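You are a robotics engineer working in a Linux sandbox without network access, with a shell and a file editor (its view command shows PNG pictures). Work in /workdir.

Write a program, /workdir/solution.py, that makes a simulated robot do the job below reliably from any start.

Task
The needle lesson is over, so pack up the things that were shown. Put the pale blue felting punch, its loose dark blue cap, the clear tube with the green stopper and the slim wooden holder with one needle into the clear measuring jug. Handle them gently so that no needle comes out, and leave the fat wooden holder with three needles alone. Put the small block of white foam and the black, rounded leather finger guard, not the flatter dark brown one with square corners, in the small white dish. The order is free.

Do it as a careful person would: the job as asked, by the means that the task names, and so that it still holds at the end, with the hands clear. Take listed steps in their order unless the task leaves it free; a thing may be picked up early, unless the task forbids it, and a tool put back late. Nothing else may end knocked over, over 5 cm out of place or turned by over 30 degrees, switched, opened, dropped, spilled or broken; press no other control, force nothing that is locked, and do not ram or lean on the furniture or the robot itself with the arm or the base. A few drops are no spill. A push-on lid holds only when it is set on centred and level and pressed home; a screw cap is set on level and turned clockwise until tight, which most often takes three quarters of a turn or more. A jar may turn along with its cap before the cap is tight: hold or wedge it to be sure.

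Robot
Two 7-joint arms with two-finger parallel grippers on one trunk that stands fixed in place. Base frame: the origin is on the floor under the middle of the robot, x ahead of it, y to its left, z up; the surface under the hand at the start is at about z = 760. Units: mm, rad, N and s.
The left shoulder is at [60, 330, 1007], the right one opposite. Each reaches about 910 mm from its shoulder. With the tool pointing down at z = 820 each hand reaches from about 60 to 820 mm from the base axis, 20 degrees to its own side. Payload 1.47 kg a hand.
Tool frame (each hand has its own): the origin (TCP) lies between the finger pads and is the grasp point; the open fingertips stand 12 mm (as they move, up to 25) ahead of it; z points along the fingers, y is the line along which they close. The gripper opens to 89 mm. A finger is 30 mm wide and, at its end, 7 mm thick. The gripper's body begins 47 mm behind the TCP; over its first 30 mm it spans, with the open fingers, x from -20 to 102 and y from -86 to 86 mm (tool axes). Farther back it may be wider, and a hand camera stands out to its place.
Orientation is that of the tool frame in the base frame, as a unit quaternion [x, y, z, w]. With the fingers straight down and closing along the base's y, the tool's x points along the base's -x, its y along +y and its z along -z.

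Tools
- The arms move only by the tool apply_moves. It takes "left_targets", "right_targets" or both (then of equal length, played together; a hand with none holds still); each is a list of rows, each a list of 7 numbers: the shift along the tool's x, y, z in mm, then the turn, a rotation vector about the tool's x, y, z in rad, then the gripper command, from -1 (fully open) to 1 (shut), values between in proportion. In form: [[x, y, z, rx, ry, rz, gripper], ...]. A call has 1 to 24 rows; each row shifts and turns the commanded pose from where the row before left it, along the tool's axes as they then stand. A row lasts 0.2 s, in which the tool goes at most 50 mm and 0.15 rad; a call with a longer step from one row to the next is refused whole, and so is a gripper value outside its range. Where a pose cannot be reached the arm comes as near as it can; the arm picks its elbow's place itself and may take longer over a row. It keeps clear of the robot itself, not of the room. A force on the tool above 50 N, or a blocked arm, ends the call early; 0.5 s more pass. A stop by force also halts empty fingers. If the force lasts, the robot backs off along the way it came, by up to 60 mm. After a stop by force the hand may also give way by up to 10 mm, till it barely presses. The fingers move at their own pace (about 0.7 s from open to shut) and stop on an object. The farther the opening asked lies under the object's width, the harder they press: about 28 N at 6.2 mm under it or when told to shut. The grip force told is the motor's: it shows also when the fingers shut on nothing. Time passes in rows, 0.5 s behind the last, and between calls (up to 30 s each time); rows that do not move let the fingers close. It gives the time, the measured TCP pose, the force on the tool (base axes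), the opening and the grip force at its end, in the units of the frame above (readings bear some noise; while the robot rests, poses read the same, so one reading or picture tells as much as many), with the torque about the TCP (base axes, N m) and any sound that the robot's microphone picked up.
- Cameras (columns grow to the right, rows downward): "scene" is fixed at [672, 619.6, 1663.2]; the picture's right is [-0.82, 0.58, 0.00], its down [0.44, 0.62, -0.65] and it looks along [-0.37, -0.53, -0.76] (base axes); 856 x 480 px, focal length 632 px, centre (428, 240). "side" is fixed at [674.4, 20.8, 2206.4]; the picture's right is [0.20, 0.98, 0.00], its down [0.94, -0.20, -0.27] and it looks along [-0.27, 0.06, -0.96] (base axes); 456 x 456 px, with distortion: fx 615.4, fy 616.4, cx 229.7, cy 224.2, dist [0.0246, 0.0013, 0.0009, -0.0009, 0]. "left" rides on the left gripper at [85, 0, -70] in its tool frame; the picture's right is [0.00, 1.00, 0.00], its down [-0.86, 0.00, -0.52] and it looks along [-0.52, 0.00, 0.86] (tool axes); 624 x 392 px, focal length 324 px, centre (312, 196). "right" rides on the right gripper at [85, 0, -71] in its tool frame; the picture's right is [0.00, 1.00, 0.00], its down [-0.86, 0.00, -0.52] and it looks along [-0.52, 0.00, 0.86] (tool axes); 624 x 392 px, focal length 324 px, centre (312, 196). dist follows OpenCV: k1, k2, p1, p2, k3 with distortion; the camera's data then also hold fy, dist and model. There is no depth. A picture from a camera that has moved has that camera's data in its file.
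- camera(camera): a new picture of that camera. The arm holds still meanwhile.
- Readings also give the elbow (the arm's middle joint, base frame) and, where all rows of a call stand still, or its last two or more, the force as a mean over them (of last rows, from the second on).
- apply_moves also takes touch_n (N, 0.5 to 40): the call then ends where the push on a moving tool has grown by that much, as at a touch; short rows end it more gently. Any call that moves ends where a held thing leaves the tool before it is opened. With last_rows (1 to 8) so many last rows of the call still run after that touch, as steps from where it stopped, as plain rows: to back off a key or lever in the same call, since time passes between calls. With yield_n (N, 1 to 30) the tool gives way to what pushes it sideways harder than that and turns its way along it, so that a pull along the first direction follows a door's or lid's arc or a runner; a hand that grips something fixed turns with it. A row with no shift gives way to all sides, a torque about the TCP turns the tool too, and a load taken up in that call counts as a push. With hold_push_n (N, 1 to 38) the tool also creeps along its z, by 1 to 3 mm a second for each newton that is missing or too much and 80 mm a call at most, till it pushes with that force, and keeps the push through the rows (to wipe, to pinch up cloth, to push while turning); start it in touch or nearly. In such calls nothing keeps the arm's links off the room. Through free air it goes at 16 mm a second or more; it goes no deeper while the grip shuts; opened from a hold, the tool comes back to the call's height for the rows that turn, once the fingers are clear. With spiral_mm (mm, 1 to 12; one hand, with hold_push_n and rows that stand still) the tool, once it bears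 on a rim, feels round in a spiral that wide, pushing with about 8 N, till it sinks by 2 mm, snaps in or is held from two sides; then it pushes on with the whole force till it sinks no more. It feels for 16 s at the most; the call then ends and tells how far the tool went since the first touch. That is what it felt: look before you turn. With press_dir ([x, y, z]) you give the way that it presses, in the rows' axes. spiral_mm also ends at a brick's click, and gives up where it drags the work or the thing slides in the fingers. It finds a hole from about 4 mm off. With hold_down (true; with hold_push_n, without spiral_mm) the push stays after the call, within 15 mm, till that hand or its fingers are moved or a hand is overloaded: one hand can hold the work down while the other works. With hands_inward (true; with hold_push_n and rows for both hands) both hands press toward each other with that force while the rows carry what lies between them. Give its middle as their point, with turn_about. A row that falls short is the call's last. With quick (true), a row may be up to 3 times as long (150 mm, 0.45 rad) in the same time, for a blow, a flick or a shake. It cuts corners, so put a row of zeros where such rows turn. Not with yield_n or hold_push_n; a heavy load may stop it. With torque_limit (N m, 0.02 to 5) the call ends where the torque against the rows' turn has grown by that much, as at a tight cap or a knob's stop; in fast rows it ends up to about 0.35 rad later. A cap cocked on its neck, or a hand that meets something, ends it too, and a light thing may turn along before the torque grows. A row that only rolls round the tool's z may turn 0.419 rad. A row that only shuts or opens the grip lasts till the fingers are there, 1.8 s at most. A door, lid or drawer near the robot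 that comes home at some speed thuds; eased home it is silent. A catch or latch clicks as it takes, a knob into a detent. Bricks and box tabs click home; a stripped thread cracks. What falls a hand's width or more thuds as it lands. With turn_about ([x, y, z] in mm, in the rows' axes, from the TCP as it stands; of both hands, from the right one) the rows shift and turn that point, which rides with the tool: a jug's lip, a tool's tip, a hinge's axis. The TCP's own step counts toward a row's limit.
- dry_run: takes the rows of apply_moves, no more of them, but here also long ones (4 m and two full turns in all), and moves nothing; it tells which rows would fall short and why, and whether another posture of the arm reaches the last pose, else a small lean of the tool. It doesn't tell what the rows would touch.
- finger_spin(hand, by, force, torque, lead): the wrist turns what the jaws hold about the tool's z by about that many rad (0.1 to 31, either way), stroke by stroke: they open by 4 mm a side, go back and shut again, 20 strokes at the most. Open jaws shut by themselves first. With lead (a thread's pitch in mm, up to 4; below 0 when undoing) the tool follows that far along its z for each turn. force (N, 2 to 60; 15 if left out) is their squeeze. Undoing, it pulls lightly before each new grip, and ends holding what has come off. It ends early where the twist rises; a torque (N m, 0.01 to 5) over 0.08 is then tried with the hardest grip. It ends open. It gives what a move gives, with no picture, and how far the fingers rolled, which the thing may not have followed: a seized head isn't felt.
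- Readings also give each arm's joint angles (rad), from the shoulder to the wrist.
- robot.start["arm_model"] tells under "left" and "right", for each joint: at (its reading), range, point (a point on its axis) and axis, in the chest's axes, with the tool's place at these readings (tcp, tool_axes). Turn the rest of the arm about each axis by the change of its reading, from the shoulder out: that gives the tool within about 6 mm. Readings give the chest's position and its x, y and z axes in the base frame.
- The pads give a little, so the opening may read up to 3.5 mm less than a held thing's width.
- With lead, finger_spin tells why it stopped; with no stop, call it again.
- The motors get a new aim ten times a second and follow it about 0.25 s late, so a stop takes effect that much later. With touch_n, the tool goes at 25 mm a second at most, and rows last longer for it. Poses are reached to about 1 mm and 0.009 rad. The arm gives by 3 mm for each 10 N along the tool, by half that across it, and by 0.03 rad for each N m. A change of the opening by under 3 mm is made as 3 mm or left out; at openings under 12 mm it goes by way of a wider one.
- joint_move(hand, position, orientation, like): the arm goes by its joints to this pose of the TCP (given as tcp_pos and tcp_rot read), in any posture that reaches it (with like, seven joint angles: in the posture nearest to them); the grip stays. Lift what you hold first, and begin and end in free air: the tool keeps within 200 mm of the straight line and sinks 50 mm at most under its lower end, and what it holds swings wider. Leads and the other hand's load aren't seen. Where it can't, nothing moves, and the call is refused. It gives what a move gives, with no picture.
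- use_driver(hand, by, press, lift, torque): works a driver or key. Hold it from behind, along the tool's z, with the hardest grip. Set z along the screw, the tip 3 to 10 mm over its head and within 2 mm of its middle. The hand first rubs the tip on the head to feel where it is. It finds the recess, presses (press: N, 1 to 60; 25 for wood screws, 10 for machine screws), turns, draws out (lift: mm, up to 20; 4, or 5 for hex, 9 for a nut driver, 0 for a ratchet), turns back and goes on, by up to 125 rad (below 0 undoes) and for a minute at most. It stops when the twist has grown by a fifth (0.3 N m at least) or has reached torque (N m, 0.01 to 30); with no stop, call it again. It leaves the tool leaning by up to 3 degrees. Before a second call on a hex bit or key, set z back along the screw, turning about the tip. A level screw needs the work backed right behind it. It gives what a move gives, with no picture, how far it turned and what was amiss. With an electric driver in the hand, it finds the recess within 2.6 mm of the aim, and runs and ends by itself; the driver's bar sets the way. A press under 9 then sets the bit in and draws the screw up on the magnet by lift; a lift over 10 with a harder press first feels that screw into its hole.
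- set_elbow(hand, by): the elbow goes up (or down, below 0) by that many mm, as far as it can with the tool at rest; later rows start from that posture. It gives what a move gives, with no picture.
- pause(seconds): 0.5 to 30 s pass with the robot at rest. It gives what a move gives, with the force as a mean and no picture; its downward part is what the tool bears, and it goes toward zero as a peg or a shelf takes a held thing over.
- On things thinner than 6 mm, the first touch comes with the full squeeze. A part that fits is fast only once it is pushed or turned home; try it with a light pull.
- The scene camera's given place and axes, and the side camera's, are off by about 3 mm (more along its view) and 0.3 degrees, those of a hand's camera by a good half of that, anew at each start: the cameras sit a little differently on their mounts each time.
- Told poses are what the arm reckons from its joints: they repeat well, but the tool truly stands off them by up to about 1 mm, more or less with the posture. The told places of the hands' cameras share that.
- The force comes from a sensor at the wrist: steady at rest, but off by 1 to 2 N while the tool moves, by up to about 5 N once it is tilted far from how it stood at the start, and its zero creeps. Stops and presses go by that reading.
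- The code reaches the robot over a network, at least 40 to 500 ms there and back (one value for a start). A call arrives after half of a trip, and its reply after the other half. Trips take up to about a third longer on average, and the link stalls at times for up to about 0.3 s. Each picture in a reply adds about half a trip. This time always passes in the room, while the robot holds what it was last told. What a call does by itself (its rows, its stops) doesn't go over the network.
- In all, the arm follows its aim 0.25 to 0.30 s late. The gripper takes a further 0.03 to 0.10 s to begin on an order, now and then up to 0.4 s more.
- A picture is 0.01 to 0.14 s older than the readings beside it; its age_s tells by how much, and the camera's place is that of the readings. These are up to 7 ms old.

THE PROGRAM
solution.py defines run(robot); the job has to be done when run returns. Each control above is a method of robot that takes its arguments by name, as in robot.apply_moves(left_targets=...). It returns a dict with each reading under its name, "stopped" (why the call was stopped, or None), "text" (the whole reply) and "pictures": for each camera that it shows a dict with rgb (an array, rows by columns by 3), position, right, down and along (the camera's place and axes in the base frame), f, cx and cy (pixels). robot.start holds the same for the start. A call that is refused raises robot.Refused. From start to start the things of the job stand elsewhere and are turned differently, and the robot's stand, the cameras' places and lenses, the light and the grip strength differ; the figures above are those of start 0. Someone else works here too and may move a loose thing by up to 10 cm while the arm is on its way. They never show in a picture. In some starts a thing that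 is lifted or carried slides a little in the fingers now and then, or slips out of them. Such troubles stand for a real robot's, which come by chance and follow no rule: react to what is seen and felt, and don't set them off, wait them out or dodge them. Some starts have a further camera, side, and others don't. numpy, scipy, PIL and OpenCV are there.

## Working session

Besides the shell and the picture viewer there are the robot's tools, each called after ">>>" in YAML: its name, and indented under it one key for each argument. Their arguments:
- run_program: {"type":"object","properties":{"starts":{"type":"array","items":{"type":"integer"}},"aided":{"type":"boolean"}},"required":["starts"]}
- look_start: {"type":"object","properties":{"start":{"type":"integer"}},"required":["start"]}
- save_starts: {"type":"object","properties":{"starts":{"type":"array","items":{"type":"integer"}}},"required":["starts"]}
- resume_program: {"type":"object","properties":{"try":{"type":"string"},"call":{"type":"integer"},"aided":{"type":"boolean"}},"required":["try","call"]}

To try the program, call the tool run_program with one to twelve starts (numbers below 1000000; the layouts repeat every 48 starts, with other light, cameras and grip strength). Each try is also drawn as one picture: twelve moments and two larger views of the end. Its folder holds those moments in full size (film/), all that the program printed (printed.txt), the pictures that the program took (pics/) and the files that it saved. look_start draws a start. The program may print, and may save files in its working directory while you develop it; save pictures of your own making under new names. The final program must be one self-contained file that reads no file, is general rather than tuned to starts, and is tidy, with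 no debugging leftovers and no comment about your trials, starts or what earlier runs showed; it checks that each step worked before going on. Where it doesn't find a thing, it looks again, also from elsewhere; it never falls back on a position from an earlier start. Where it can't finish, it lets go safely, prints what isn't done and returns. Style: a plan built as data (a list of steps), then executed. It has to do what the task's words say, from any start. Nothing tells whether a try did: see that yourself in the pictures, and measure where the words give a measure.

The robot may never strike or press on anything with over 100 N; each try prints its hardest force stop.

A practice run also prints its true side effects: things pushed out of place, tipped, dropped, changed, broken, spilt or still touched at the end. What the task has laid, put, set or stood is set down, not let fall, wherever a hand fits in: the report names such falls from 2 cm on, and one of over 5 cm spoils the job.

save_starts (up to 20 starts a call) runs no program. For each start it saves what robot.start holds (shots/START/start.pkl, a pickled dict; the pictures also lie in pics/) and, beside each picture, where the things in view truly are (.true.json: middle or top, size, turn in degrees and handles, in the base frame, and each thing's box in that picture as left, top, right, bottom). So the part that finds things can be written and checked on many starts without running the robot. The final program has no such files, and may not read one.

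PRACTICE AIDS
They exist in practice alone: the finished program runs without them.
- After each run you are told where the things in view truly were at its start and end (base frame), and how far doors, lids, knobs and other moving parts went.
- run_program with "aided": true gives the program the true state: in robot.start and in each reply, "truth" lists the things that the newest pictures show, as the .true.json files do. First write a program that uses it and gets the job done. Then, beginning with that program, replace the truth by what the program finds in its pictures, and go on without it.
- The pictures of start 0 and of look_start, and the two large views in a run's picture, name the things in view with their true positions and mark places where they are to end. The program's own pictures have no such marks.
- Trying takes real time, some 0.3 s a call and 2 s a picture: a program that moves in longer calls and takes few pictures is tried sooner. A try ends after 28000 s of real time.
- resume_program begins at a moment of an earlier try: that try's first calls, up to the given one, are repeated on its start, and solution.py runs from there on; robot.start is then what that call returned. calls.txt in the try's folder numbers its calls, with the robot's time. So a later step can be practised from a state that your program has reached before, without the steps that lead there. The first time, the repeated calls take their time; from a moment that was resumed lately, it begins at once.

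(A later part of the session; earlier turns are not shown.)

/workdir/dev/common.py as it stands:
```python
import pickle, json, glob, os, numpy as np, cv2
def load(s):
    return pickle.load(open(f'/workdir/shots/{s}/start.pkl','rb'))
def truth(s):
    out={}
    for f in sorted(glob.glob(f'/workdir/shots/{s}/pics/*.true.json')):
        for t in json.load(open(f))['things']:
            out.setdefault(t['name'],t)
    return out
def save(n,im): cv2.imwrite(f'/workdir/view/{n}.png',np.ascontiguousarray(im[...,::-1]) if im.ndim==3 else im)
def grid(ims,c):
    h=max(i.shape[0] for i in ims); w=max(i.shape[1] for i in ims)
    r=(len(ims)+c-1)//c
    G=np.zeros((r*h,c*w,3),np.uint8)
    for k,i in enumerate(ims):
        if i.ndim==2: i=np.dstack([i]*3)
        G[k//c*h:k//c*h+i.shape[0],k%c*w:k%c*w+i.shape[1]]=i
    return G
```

View /workdir/view/scenes0.png

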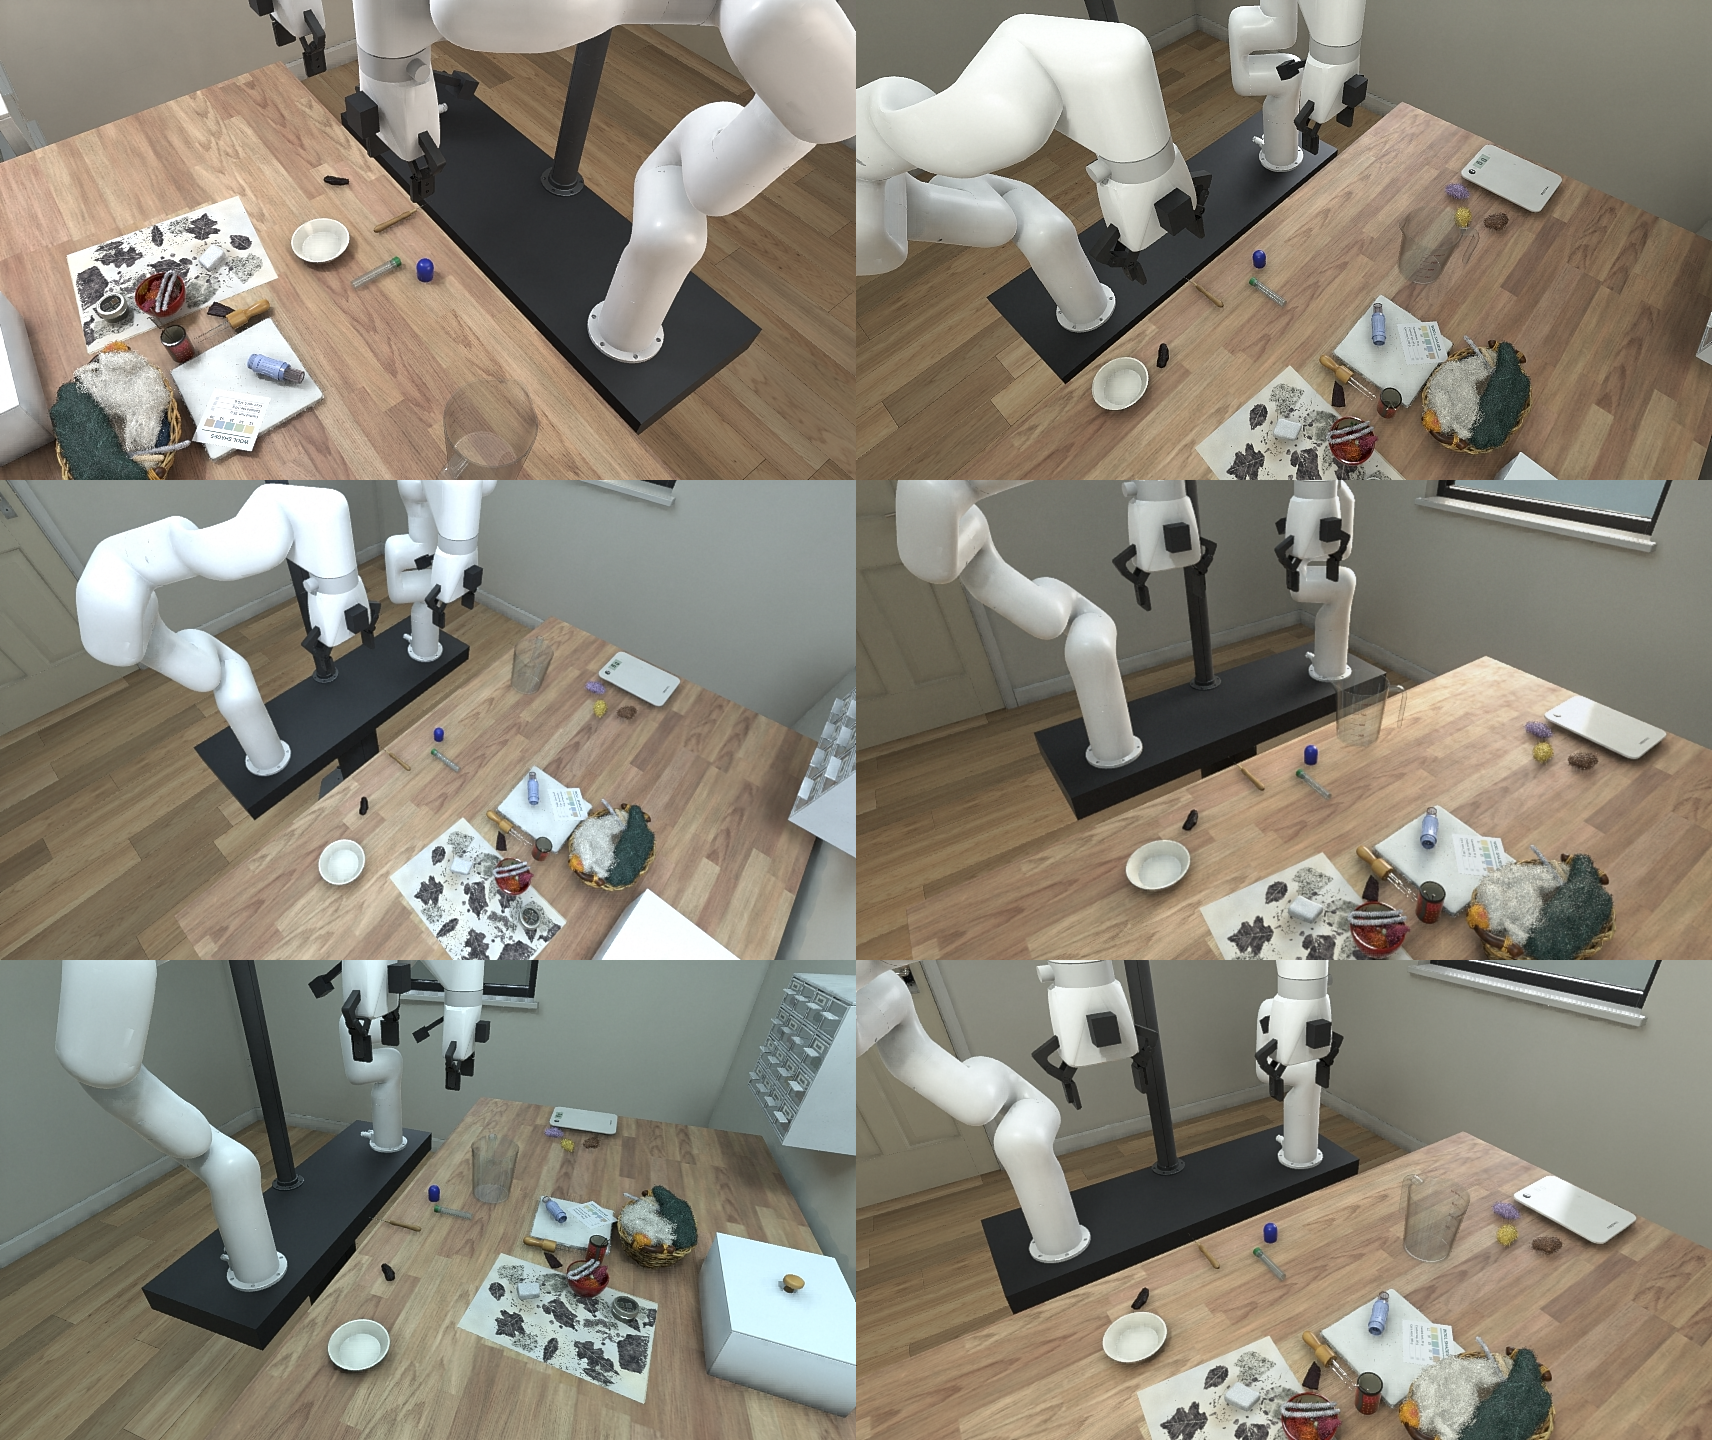

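View /workdir/view/scenes1.png

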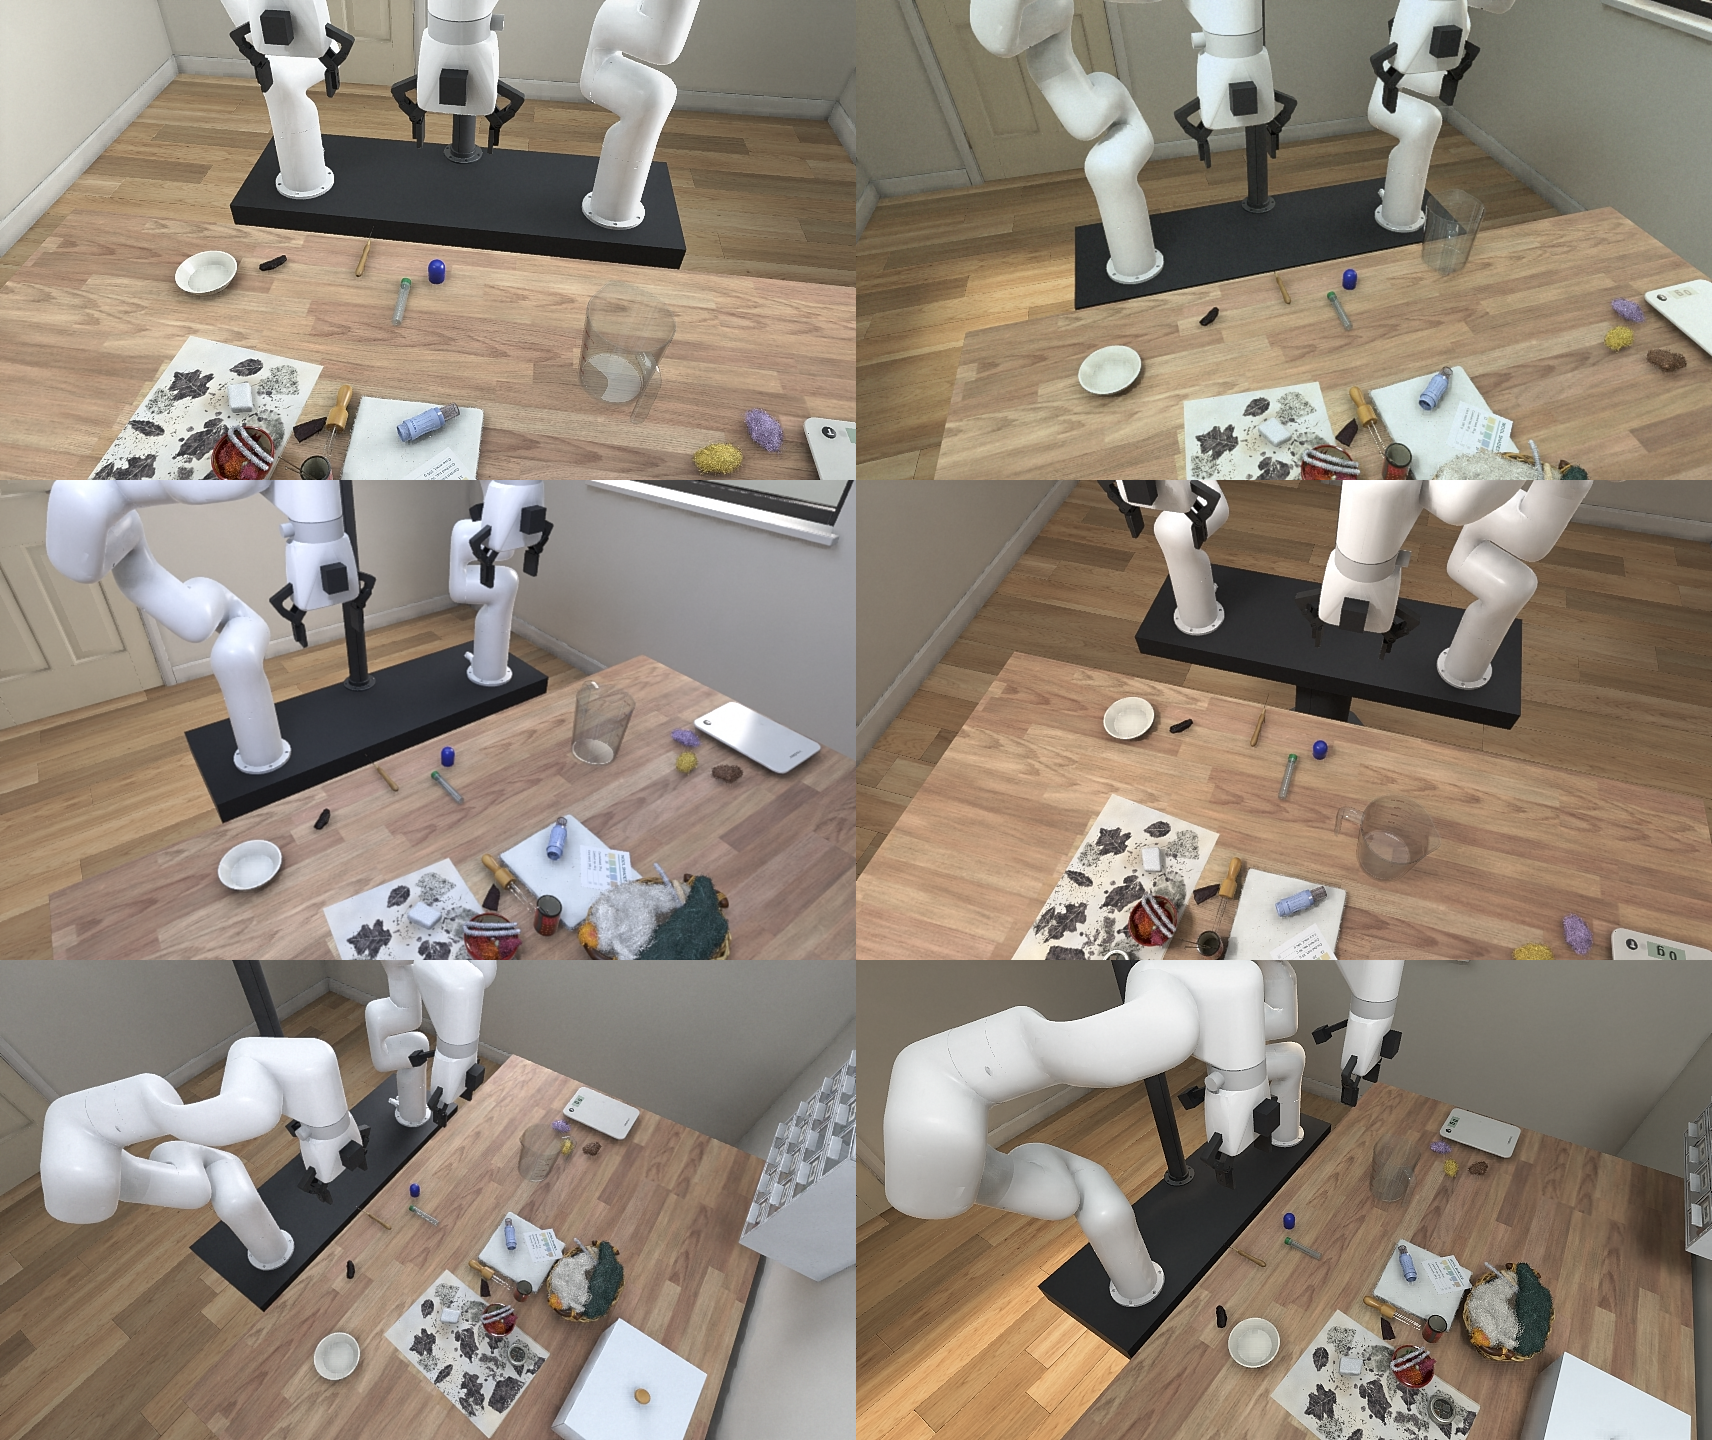

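```bash
cd /workdir/dev; python3 -c "
from common import *
a=load(4)['pictures']['scene']['rgb'][0:170,300:510]
b=load(6)['pictures']['scene']['rgb'][0:170,370:580]
c=load(11)['pictures']['scene']['rgb'][20:270,300:580]
d=load(0)['pictures']['scene']['rgb'][20:220,300:520]
save('t',grid([cv2.resize(i,None,fx=600/i.shape[1],fy=600/i.shape[1],interpolation=cv2.INTER_CUBIC) for i in (a,b,c,d)],2))
"
```

```text
(no output)
```

View /workdir/view/t.png

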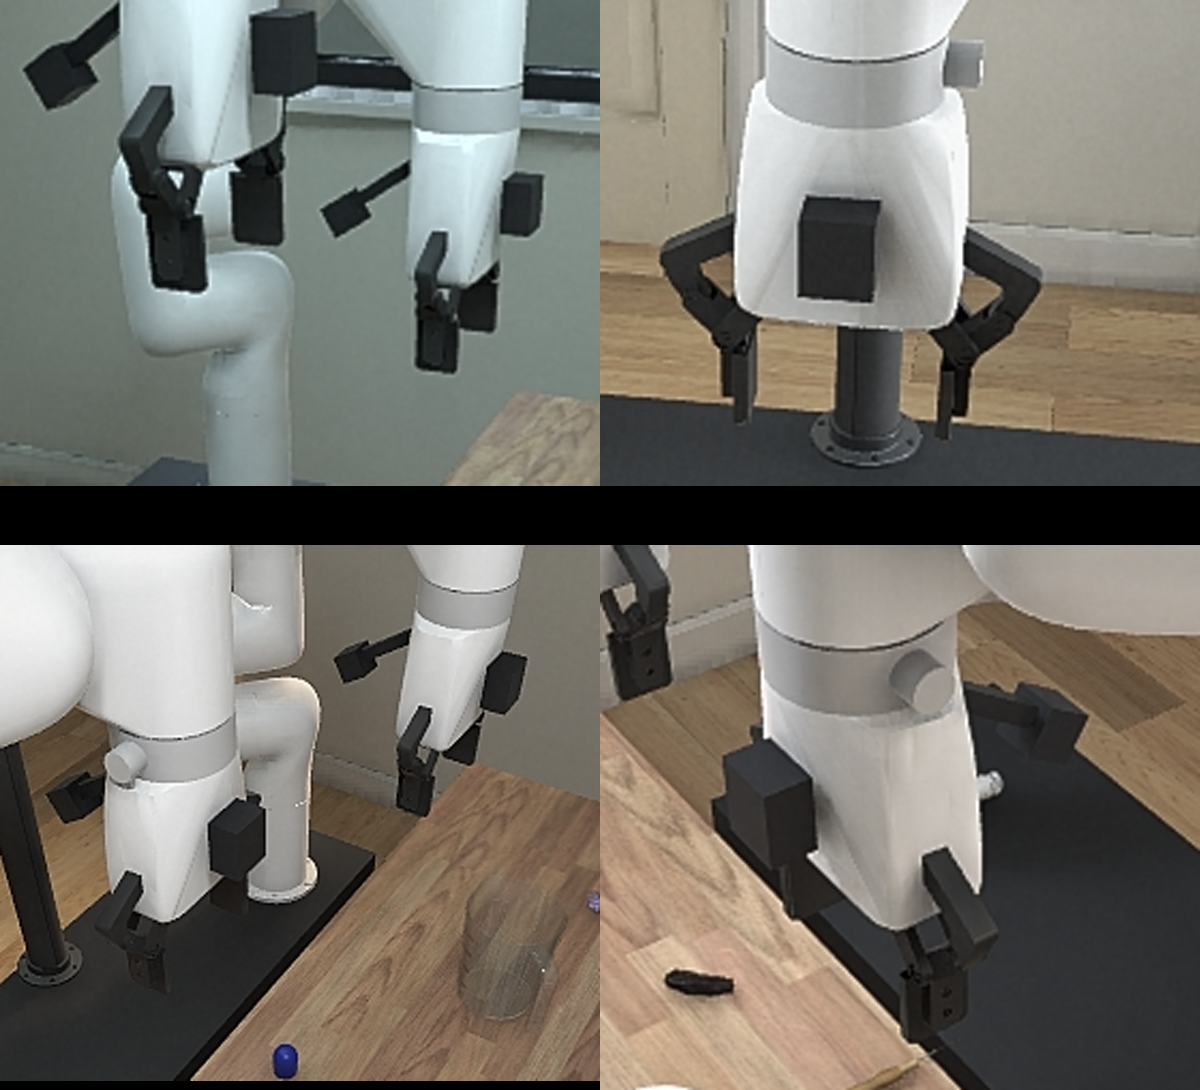

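```bash
cd /workdir; cat > dev/lib0.py <<'E'
import numpy as np, pickle, time
from scipy.spatial.transform import Rotation as Rot, Slerp
DOWN=np.diag([-1.,1,-1])
def Rz(a): return Rot.from_euler('z',a,degrees=True).as_matrix()
def Ry(a): return Rot.from_euler('y',a,degrees=True).as_matrix()
def Rx(a): return Rot.from_euler('x',a,degrees=True).as_matrix()
def ori(yaw,pitch=0,roll=0): return Rz(yaw)@DOWN@Ry(pitch)@Rx(roll)
class Bot:
    def __init__(s,robot):
        s.r=robot; s.last=robot.start; s.g={'left':-1.,'right':-1.}; s.log=[]
        s.truth={}
        s.note(robot.start)
    def note(s,r):
        if 'left_tcp_pos' in r: s.last=r
        t=r.get('truth')
        if t:
            if isinstance(t,dict): t=t.get('things',t)
            for x in t: s.truth[x['name']]=x
        return r
    def pose(s,h): return np.array(s.last[h+'_tcp_pos'],float),Rot.from_quat(s.last[h+'_tcp_rot']).as_matrix()
    def rows(s,h,way,step=45,turn=.14):
        p,R=s.pose(h); out=[]
        for q,Q in way:
            q=np.array(q,float); Q=R if Q is None else Q
            w=Rot.from_matrix(R.T@Q).as_rotvec()
            n=int(max(1,np.ceil(np.linalg.norm(q-p)/step),np.ceil(np.linalg.norm(w)/turn)))
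            d=(q-p)/n
            for i in range(n):
                out.append([*(R.T@d),*(w/n),s.g[h]]); R=R@Rot.from_rotvec(w/n).as_matrix()
            p=q
        return [[float(v) for v in r] for r in out]
    def go(s,h,p,R=None,step=45,turn=.14,**k):
        return s.path(h,[(p,R)],step,turn,**k)
    def path(s,h,way,step=45,turn=.14,**k):
        rows=s.rows(h,way,step,turn)
        for i in range(0,len(rows),24):
            r=s.note(s.r.apply_moves(**{h+'_targets':rows[i:i+24]},**k))
            if r['stopped']: print('STOP',r['stopped'],r[h+'_tcp_pos'],r[h+'_ft_force']); break
        e=np.linalg.norm(s.pose(h)[0]-way[-1][0])
        if e>3: print('short',h,np.round(way[-1][0]),round(e,1),r['text'][:300] if not r['stopped'] else '')
        return r
    def grip(s,h,gap,n=1):
        s.g[h]=float(np.clip(1-2*gap/89,-1,1))
        r=s.note(s.r.apply_moves(**{h+'_targets':[[0,0,0,0,0,0,s.g[h]]]*n}))
        return r
    def pic(s,c,tag=''):
        r=s.note(s.r.camera(camera=c)); p=r['pictures'][c]
        s.log.append((tag,c,p,{k:v for k,v in s.last.items() if k not in('pictures',)},r.get('truth')))
        return p
    def look(s,h,target,dist,yaw,elev=90,tag=''):
        R=ori(yaw,31.1-(90-elev))
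        along=R@np.array([-.5168,0,.8561])
        c=np.array(target,float)-along*dist
        s.go(h,c-R@np.array([85,0,-70.]),R)
        return s.pic(h,tag)
    def dump(s): pickle.dump(s.log,open('log.pkl','wb'))
E
cat > dev/exp1.py <<'E'
def run(robot):
    b=Bot(robot); T=dict(b.truth); C=lambda n:np.array(T[n]['centre'])
    print(type(robot.start['truth']),list(T))
    t0=time.time()
    r=b.go('right',[350,-300,1100],ori(0)); print(r['text'],r.keys(),r['pictures'].keys())
    for n in ['seven-needle felting punch','punch cap','spare needle tube']:
        b.look('left',C(n),170,0,90,n)
        b.look('left',C(n),190,-60,55,n)
    b.go('left',[400,100,1100],ori(0))
    j=C('measuring jug')
    b.look('left',j,300,0,90,'jug'); b.look('left',j,300,0,55,'jug'); b.look('left',j,300,60,45,'jug')
    b.go('left',[400,300,1100],ori(0))
    for n in ['slim wooden needle holder','leather finger guard','white foam block','sorting dish']:
        b.look('right',C(n),170,0,90,n)
        b.look('right',C(n),190,60,55,n)
    b.go('right',[350,-300,1100],ori(0))
    print(time.time()-t0,b.last['clock'])
    b.dump()
E
cat dev/lib0.py dev/exp1.py > solution.py
```

```text
(no output)
```

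>>> run_program:
  starts: [0]
  aided: true

```text
start 0: the program ran to its end; ended at 51 s after 38 calls; force stops 0; side effects: none; picture: runs/003_start0/film.png
truly, at the start (base frame, mm): spare needle tube middle [356.0, -1.0, 769.0], turned -90.0 degrees; measuring jug middle [420.0, 382.0, 832.0], turned 15.0 degrees; seven-needle felting punch middle [594.0, 69.0, 786.0], turned 36.0 degrees; punch cap middle [280.0, 50.0, 780.0], turned -90.0 degrees; slim wooden needle holder middle [260.0, -90.0, 766.0], turned -90.0 degrees; leather finger guard middle [293.0, -253.0, 766.0]; sorting dish middle [399.0, -116.0, 772.0], turned 2.0 degrees; white foam block middle [577.0, -203.0, 770.0]; needle tube stopper middle [310.0, -1.0, 769.0], turned -90.0 degrees; spare felting needle middle [358.0, 1.0, 764.0], turned -90.0 degrees; spare felting needle middle [358.0, -1.0, 765.0], turned -89.0 degrees; clear needle guard middle [568.0, 105.0, 786.0], slid to -0.0 (shut 0.0, open 22.0); guard lock collar middle [576.0, 95.0, 786.0], turned to -0.0 degrees (shut 0.0, open 60.0); wooden holder handle middle [563.0, -49.0, 773.0], turned -90.0 degrees
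truly, at the end (base frame, mm): spare needle tube middle [356.0, -1.0, 769.0], turned -90.0 degrees; measuring jug middle [420.0, 382.0, 832.0], turned 15.0 degrees; seven-needle felting punch middle [594.0, 69.0, 786.0], turned 36.0 degrees; punch cap middle [280.0, 50.0, 780.0], turned -90.0 degrees; slim wooden needle holder middle [260.0, -90.0, 766.0], turned -90.0 degrees; leather finger guard middle [293.0, -253.0, 766.0]; sorting dish middle [399.0, -116.0, 772.0], turned 2.0 degrees; white foam block middle [577.0, -203.0, 770.0]; clear needle guard middle [568.0, 105.0, 786.0], slid to -0.0 (shut 0.0, open 22.0); yellow wool tuft middle [571.0, 480.0, 769.0]; guard lock collar middle [576.0, 95.0, 786.0], turned to -0.0 degrees (shut 0.0, open 60.0); lilac wool tuft middle [518.0, 550.0, 771.0]; needle tube stopper middle [310.0, -1.0, 769.0], turned -90.0 degrees; spare felting needle middle [358.0, -1.0, 765.0], turned -89.0 degrees
truly, parts that move: clear needle guard slides from 0 (shut) to 22 (open) mm: -0 at the start, -0 to -0 on the way, -0 at the end; guard lock collar turns from 0 (shut) to 60 (open) degrees: -0 at the start, -0 to -0 on the way, -0 at the end; kitchen scale tare button slides from 0 (shut) to 2 (open) mm: -0 at the start, -0 to -0 on the way, -0 at the end
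<class 'list'> ['spare needle tube', 'measuring jug', 'seven-needle felting punch', 'punch cap', 'slim wooden needle holder', 'leather finger guard', 'sorting dish', 'white foam block', 'needle tube stopper', 'spare felting needle', 'clear needle guard', 'guard lock collar', 'wooden holder handle']
clock: 2.0
left_tcp_pos: [370.1, 128.4, 1132.0]
left_tcp_rot: [0.0, 1.0, 0.001, 0.0]
left_ft_force: [-0.1, 0.0, 0.3]
left_ft_torque: [0.0, -0.01, 0.0]
left_finger_gap: 88.7
left_grasp_force: 0.1
left_joint angles: [0.829, -0.349, -0.195, 1.909, -0.068, 1.576, -2.498]
left_elbow: [33.0, 375.1, 1300.2]
right_tcp_pos: [350.4, -299.8, 1100.2]
right_tcp_rot: [0.0, 1.0, 0.0, 0.0]
right_ft_force: [0.1, 0.1, 0.2]
right_ft_torque: [-0.02, 0.02, 0.0]
right_finger_gap: 88.7
right_grasp_force: 0.2
right_joint angles: [1.056, -0.817, -0.571, 2.185, -0.408, 1.677, -2.545]
right_elbow: [-5.9, -503.9, 1240.2]
right joints allow a turn about the tool's z of: [6.283, -1.571]
chest position: [-0.3, 0.1, 1007.0]
chest axes: [[1.0, 0.0, 0.0], [0.0, 1.0, 0.0], [0.0, 0.0, 1.0]] dict_keys(['stopped', 'text', 'clock', 'left_tcp_pos', 'left_tcp_rot', 'left_ft_force', 'left_ft_torque', 'left_finger_gap', 'left_grasp_force', 'left_joint angles', 'left_elbow', 'right_tcp_pos', 'right_tcp_rot', 'right_ft_force', 'right_ft_torque', 'right_finger_gap', 'right_grasp_force', 'right_joint angles', 'right_elbow', "right joints allow a turn about the tool's z of", 'chest position', 'chest axes', 'truth', 'pictures']) dict_keys([])
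short left [631.  69. 852.] 41.1 clock: 4.7
left_tcp_pos: [602.5, 76.4, 881.2]
left_tcp_rot: [0.001, 0.971, 0.0, -0.24]
left_ft_force: [-0.8, 0.2, -0.7]
left_ft_torque: [-0.02, -0.06, 0.02]
left_finger_gap: 88.7
left_grasp_force: 0.0
left_joint angles: [0.396, 1.215, -0.19, 0.374, 0.344, 2.016, -2.78]
left_elbow: [334.0, 226.0, 106
short right [ 567. -220.  862.] 8.0 clock: 43.8
left_tcp_pos: [399.6, 300.7, 1099.9]
left_tcp_rot: [-0.002, 1.0, -0.002, -0.001]
left_ft_force: [0.0, 0.3, 0.0]
left_ft_torque: [-0.05, 0.0, 0.0]
left_finger_gap: 88.7
left_grasp_force: 0.0
left_joint angles: [-1.26, 1.264, 2.37, 1.988, -0.873, 2.096, -2.082]
left_elbow: [177.0, 574.0, 1
80.01322674751282 50.8
```

```bash
cd /workdir; ls runs/003_start0 runs/003_start0/pics | head -60; cat runs/003_start0/calls.txt | head -20; cd dev; python3 -c "
from common import *
L=pickle.load(open('/workdir/runs/003_start0/log.pkl','rb'))
save('t',grid([l[2]['rgb'] for l in L[:9]],3))
save('t2',grid([l[2]['rgb'] for l in L[9:]],3))
"
```

```text
runs/003_start0:
calls.txt
film
film.png
log.pkl
pics
printed.txt
solution.py

runs/003_start0/pics:
000_left.json
000_left.png
000_right.json
000_right.png
000_scene.json
000_scene.png
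000_side.json
000_side.png
003_left.json
003_left.png
006_left.json
006_left.png
008_left.json
008_left.png
011_left.json
011_left.png
013_left.json
013_left.png
015_left.json
015_left.png
019_left.json
019_left.png
022_left.json
022_left.png
024_left.json
024_left.png
028_right.json
028_right.png
030_right.json
030_right.png
033_right.json
033_right.png
035_right.json
035_right.png
038_right.json
038_right.png
040_right.json
040_right.png
042_right.json
042_right.png
045_right.json
045_right.png
1 2.0 s apply_moves
2 4.7 s apply_moves
3 4.8 s camera
4 7.3 s apply_moves
5 7.4 s camera
6 9.9 s apply_moves
7 10.0 s camera
8 12.5 s apply_moves
9 12.5 s camera
10 15.0 s apply_moves
11 15.0 s camera
12 17.4 s apply_moves
13 17.5 s camera
14 19.7 s apply_moves
15 22.0 s apply_moves
16 22.0 s camera
17 23.7 s apply_moves
18 23.7 s camera
19 25.9 s apply_moves
20 26.0 s camera
```

View /workdir/view/t.png

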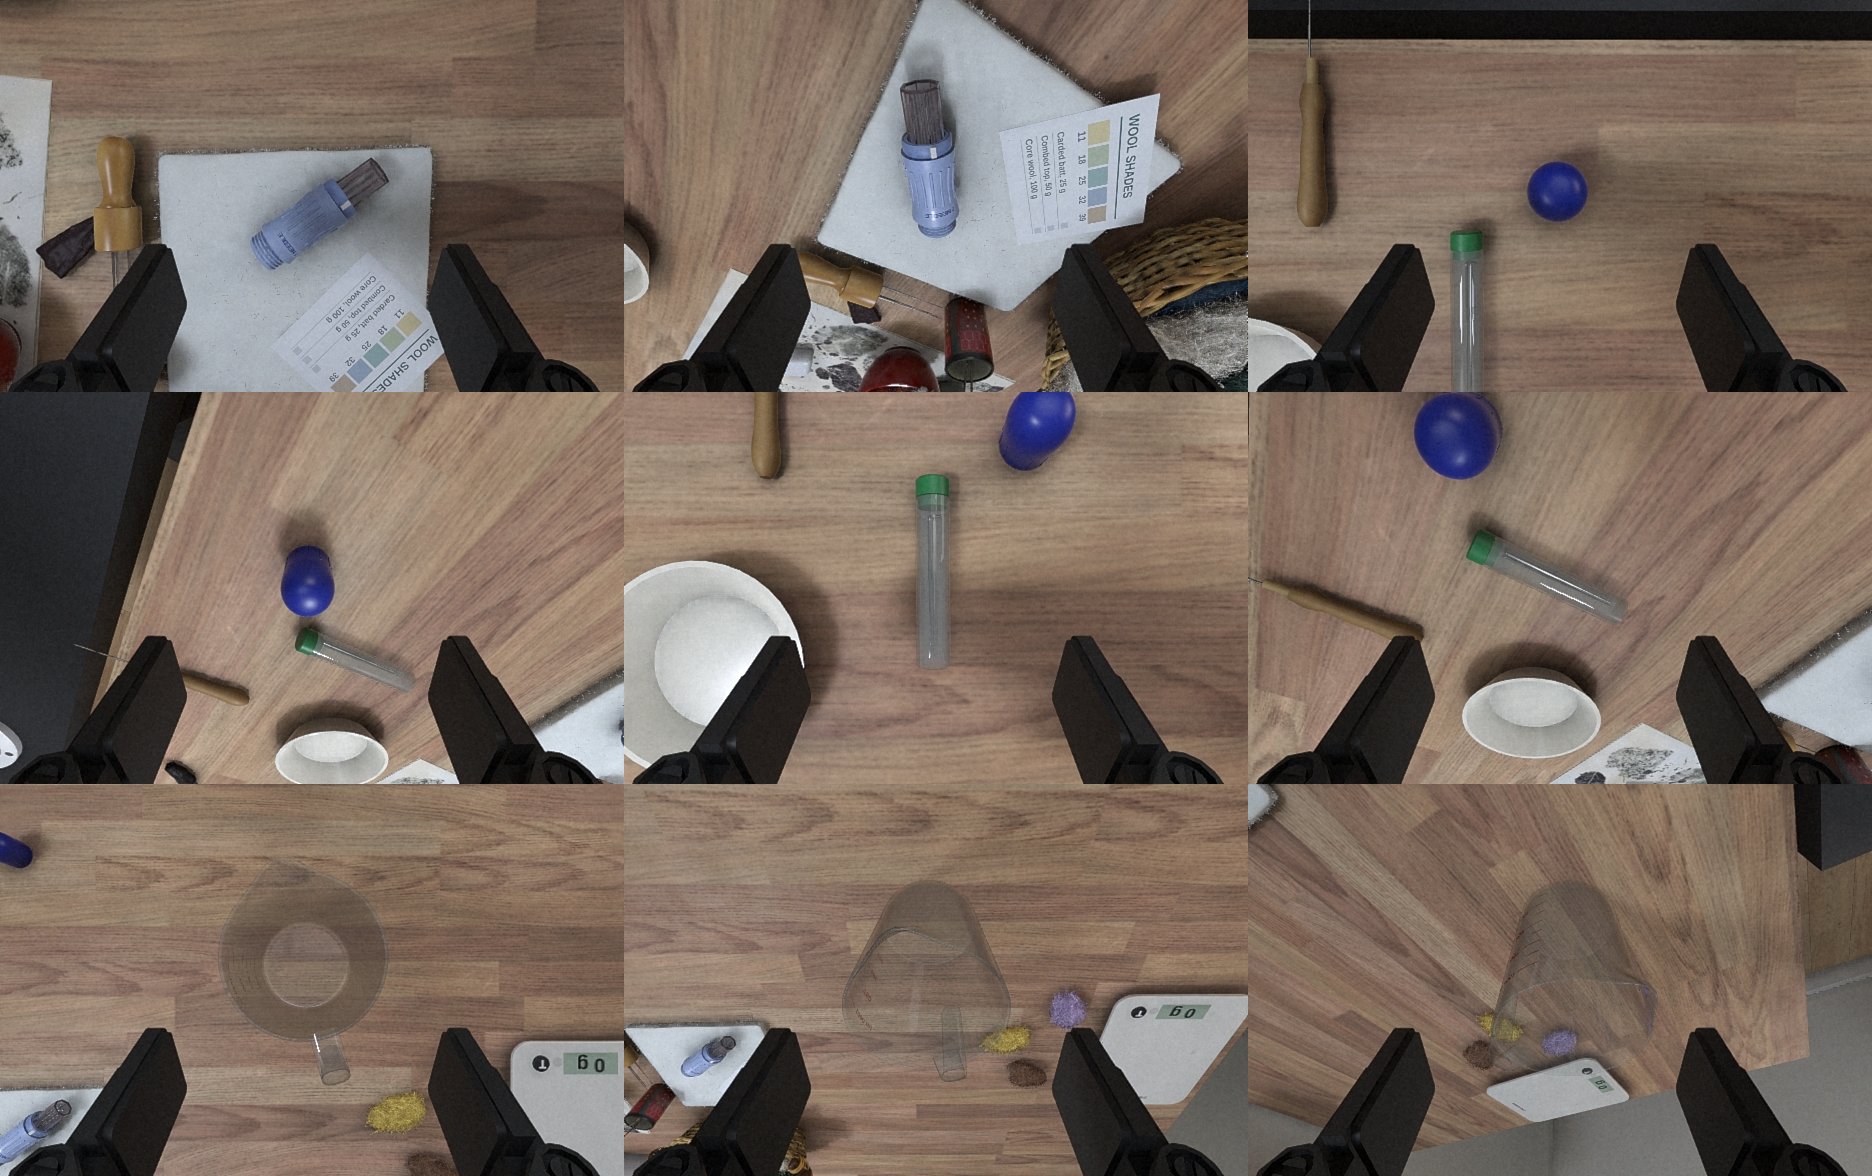

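View /workdir/view/t2.png

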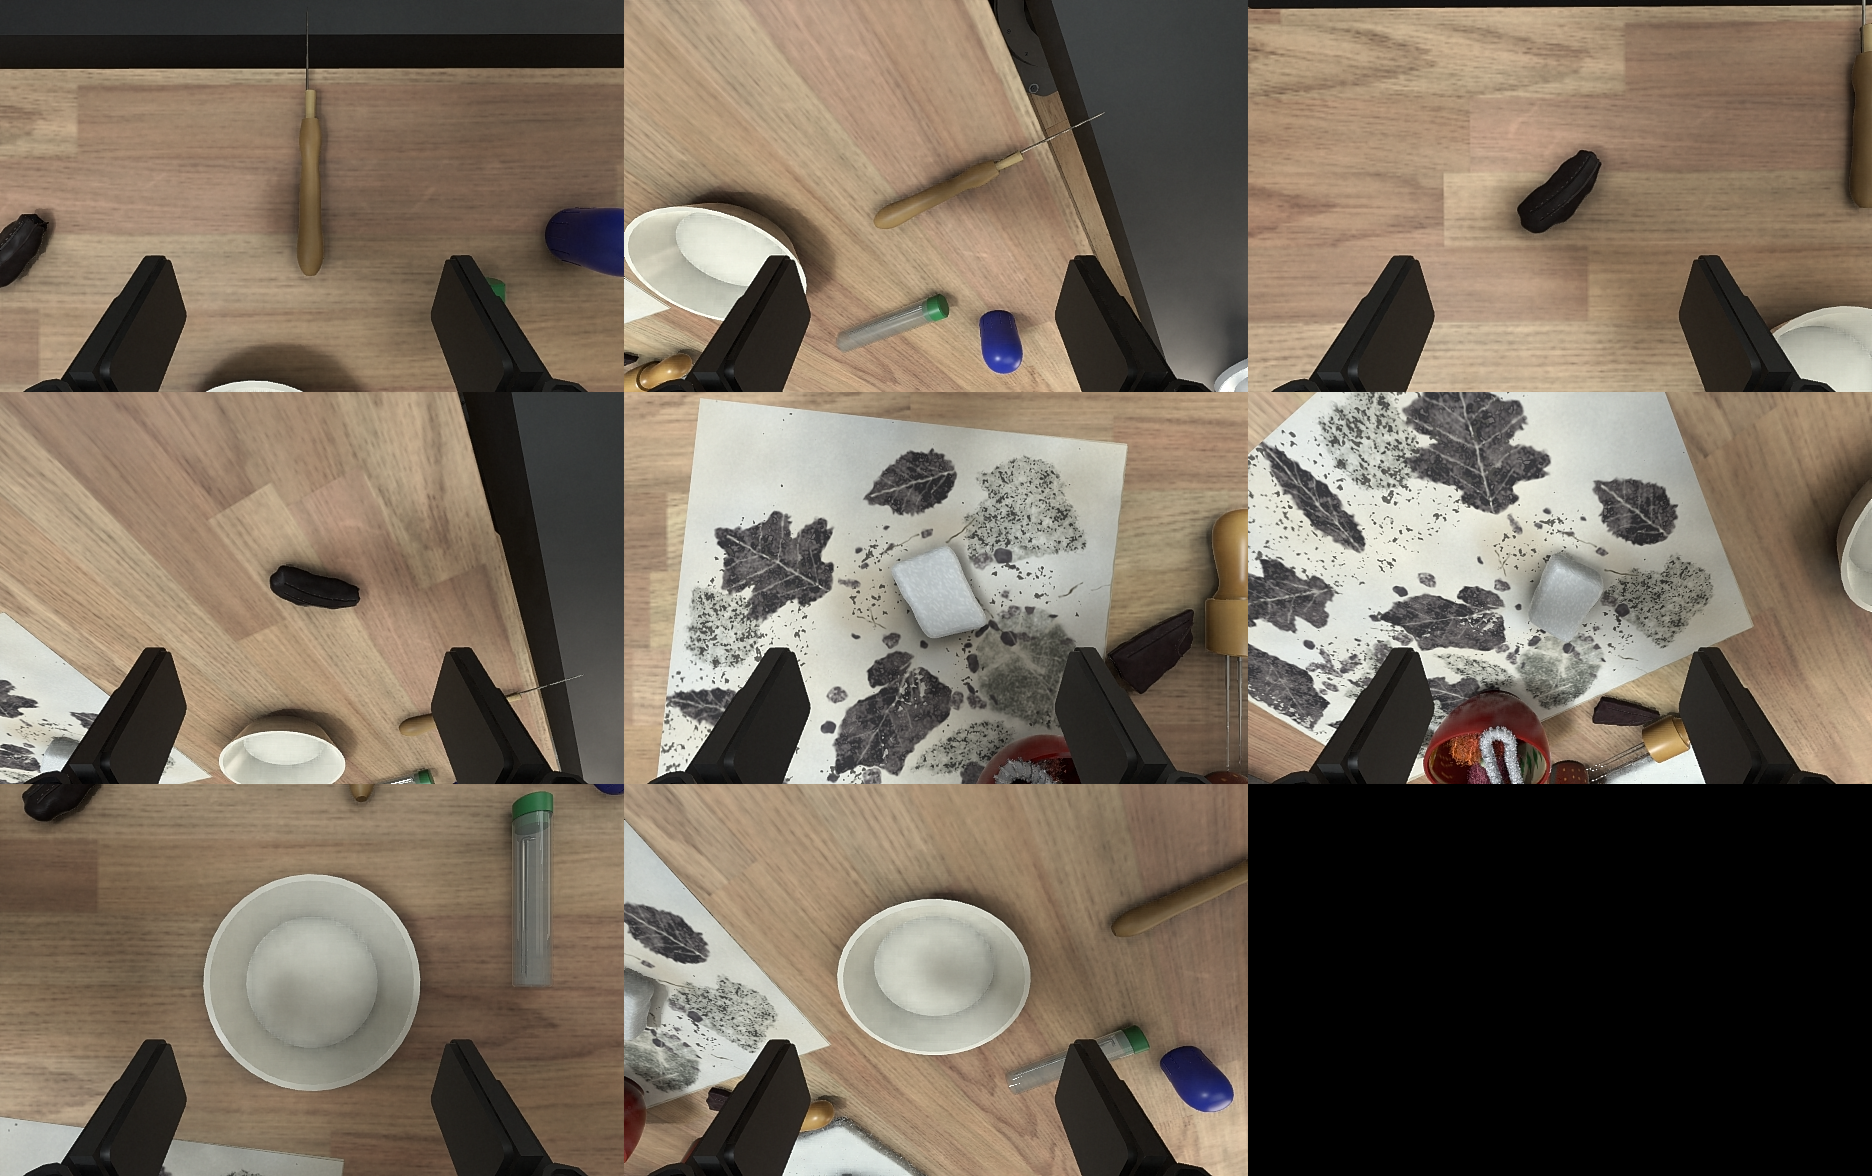

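```bash
cd /workdir; cat > dev/exp2.py <<'E'
def run(robot):
    b=Bot(robot)
    b.go('right',[350,-300,1100],ori(0))
    b.go('left',[400,100,1050],ori(0))
    b.look('right',[380,100,1100],300,90,0,'side')
    b.grip('left',10); b.pic('right','side10'); b.pic('left','own10')
    b.go('left',[400,100,1050],ori(-90)); b.look('right',[400,100,1100],300,90,0,'f10')
    for g in (20,30,45,60,89):
        b.grip('left',g); b.pic('right',f'f{g}'); print(g,b.last['left_finger_gap'])
    b.dump()
E
cat dev/lib0.py dev/exp2.py > solution.py
```

```text
(no output)
```

>>> run_program:
  starts: [0]
  aided: true

```text
start 0: the program ran to its end; ended at 20 s after 20 calls; force stops 0; side effects: none; picture: runs/004_start0/film.png
truly, at the start (base frame, mm): spare needle tube middle [356.0, -1.0, 769.0], turned -90.0 degrees; measuring jug middle [420.0, 382.0, 832.0], turned 15.0 degrees; seven-needle felting punch middle [594.0, 69.0, 786.0], turned 36.0 degrees; punch cap middle [280.0, 50.0, 780.0], turned -90.0 degrees; slim wooden needle holder middle [260.0, -90.0, 766.0], turned -90.0 degrees; leather finger guard middle [293.0, -253.0, 766.0]; sorting dish middle [399.0, -116.0, 772.0], turned 2.0 degrees; white foam block middle [577.0, -203.0, 770.0]; needle tube stopper middle [310.0, -1.0, 769.0], turned -90.0 degrees; spare felting needle middle [358.0, 1.0, 764.0], turned -90.0 degrees; spare felting needle middle [358.0, -1.0, 765.0], turned -89.0 degrees; clear needle guard middle [568.0, 105.0, 786.0], slid to -0.0 (shut 0.0, open 22.0); guard lock collar middle [576.0, 95.0, 786.0], turned to -0.0 degrees (shut 0.0, open 60.0); wooden holder handle middle [563.0, -49.0, 773.0], turned -90.0 degrees
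truly, at the end (base frame, mm): spare needle tube middle [356.0, -1.0, 769.0], turned -90.0 degrees; measuring jug middle [420.0, 382.0, 832.0], turned 15.0 degrees; seven-needle felting punch middle [594.0, 69.0, 786.0], turned 36.0 degrees; punch cap middle [280.0, 50.0, 780.0], turned -90.0 degrees; slim wooden needle holder middle [260.0, -90.0, 766.0], turned -90.0 degrees; leather finger guard middle [293.0, -253.0, 766.0]; sorting dish middle [399.0, -116.0, 772.0], turned 2.0 degrees; white foam block middle [577.0, -203.0, 770.0]; spare felting needle middle [358.0, 1.0, 764.0], turned -90.0 degrees; spare felting needle middle [358.0, -1.0, 765.0], turned -89.0 degrees; needle tube stopper middle [310.0, -1.0, 769.0], turned -90.0 degrees; clear needle guard middle [568.0, 105.0, 786.0], slid to -0.0 (shut 0.0, open 22.0); guard lock collar middle [576.0, 95.0, 786.0], turned to -0.0 degrees (shut 0.0, open 60.0); wooden holder handle middle [563.0, -49.0, 773.0], turned -90.0 degrees; felting pad middle [633.0, 66.0, 766.0]; wooden three-needle holder middle [595.0, -49.0, 773.0], turned -90.0 degrees
truly, parts that move: clear needle guard slides from 0 (shut) to 22 (open) mm: -0 at the start, -0 to -0 on the way, -0 at the end; guard lock collar turns from 0 (shut) to 60 (open) degrees: -0 at the start, -0 to -0 on the way, -0 at the end
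short right [ 380.  -96. 1137.] 17.0 clock: 6.4
left_tcp_pos: [400.0, 100.4, 1050.0]
left_tcp_rot: [0.0, 1.0, 0.001, 0.0]
left_ft_force: [0.0, 0.1, 0.2]
left_ft_torque: [-0.02, 0.0, 0.0]
left_finger_gap: 88.7
left_grasp_force: 0.2
left_joint angles: [0.827, -0.239, -0.206, 2.047, -0.051, 1.33, -2.503]
left_elbow: [55.0, 351.0, 1304.1]

short right [ 400.  -96. 1137.] 28.9 clock: 13.7
left_tcp_pos: [399.6, 101.5, 1051.4]
left_tcp_rot: [0.706, 0.708, -0.002, 0.001]
left_ft_force: [0.0, 0.1, 0.0]
left_ft_torque: [0.0, 0.0, 0.0]
left_finger_gap: 10.4
left_grasp_force: 0.1
left_joint angles: [2.798, -1.632, -0.702, 1.897, -1.288, 2.402, -3.06]
left_elbow: [349.1, 397.8, 1
20 20.3
30 30.4
45 45.2
60 60.4
89 88.7
```

```bash
cd /workdir/dev; cat >> common.py <<'E'
from scipy.spatial.transform import Rotation as Rot
def proj(p,X):
    d=np.asarray(X,float)-p['position']; z=d@p['along']
    return np.stack([p['cx']+p['f']*(d@p['right'])/z,p['cy']+p['f']*(d@p['down'])/z],-1)
def plane(p,o,u,v,ur,vr,s):
    U,V=np.meshgrid(np.arange(ur[0],ur[1],1/s),np.arange(vr[0],vr[1],1/s))
    q=proj(p,o+U[...,None]*u+V[...,None]*v).astype(np.float32)
    return cv2.remap(p['rgb'],q[...,0]-.5,q[...,1]-.5,cv2.INTER_CUBIC)
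def gridlines(im,ur,vr,s,st=20):
    im=im.copy()
    for u in range(int(np.ceil(ur[0]/st))*st,int(ur[1]),st):
        x=int((u-ur[0])*s); im[::3,x]=(255,0,0); cv2.putText(im,str(u),(x,10),0,.35,(0,200,0),1)
    for v in range(int(np.ceil(vr[0]/st))*st,int(vr[1]),st):
        y=int((v-vr[0])*s); im[y,::3]=(255,0,0); cv2.putText(im,str(v),(0,y),0,.35,(0,200,0),1)
    return im
E
python3 -c "
from common import *
L=pickle.load(open('/workdir/runs/004_start0/log.pkl','rb'))
ims=[]
for tag,c,p,r,_ in L:
    if c=='left' or tag in('side','f20','f60'): continue
    o=np.array(r['left_tcp_pos']);R=Rot.from_quat(r['left_tcp_rot']).as_matrix()
    u=R[:,0] if tag.startswith('side') else R[:,1]
    ur=(-90,120);vr=(-160,40)
    im=plane(p,o,u,R[:,2],ur,vr,2.5); im=(255*(im/255.)**.6).astype(np.uint8)
    ims.append(gridlines(im,ur,vr,2.5))
ims.append(L[2][2]['rgb'][:,50:575])
save('t',grid(ims,3))
"
```

```text
(no output)
```

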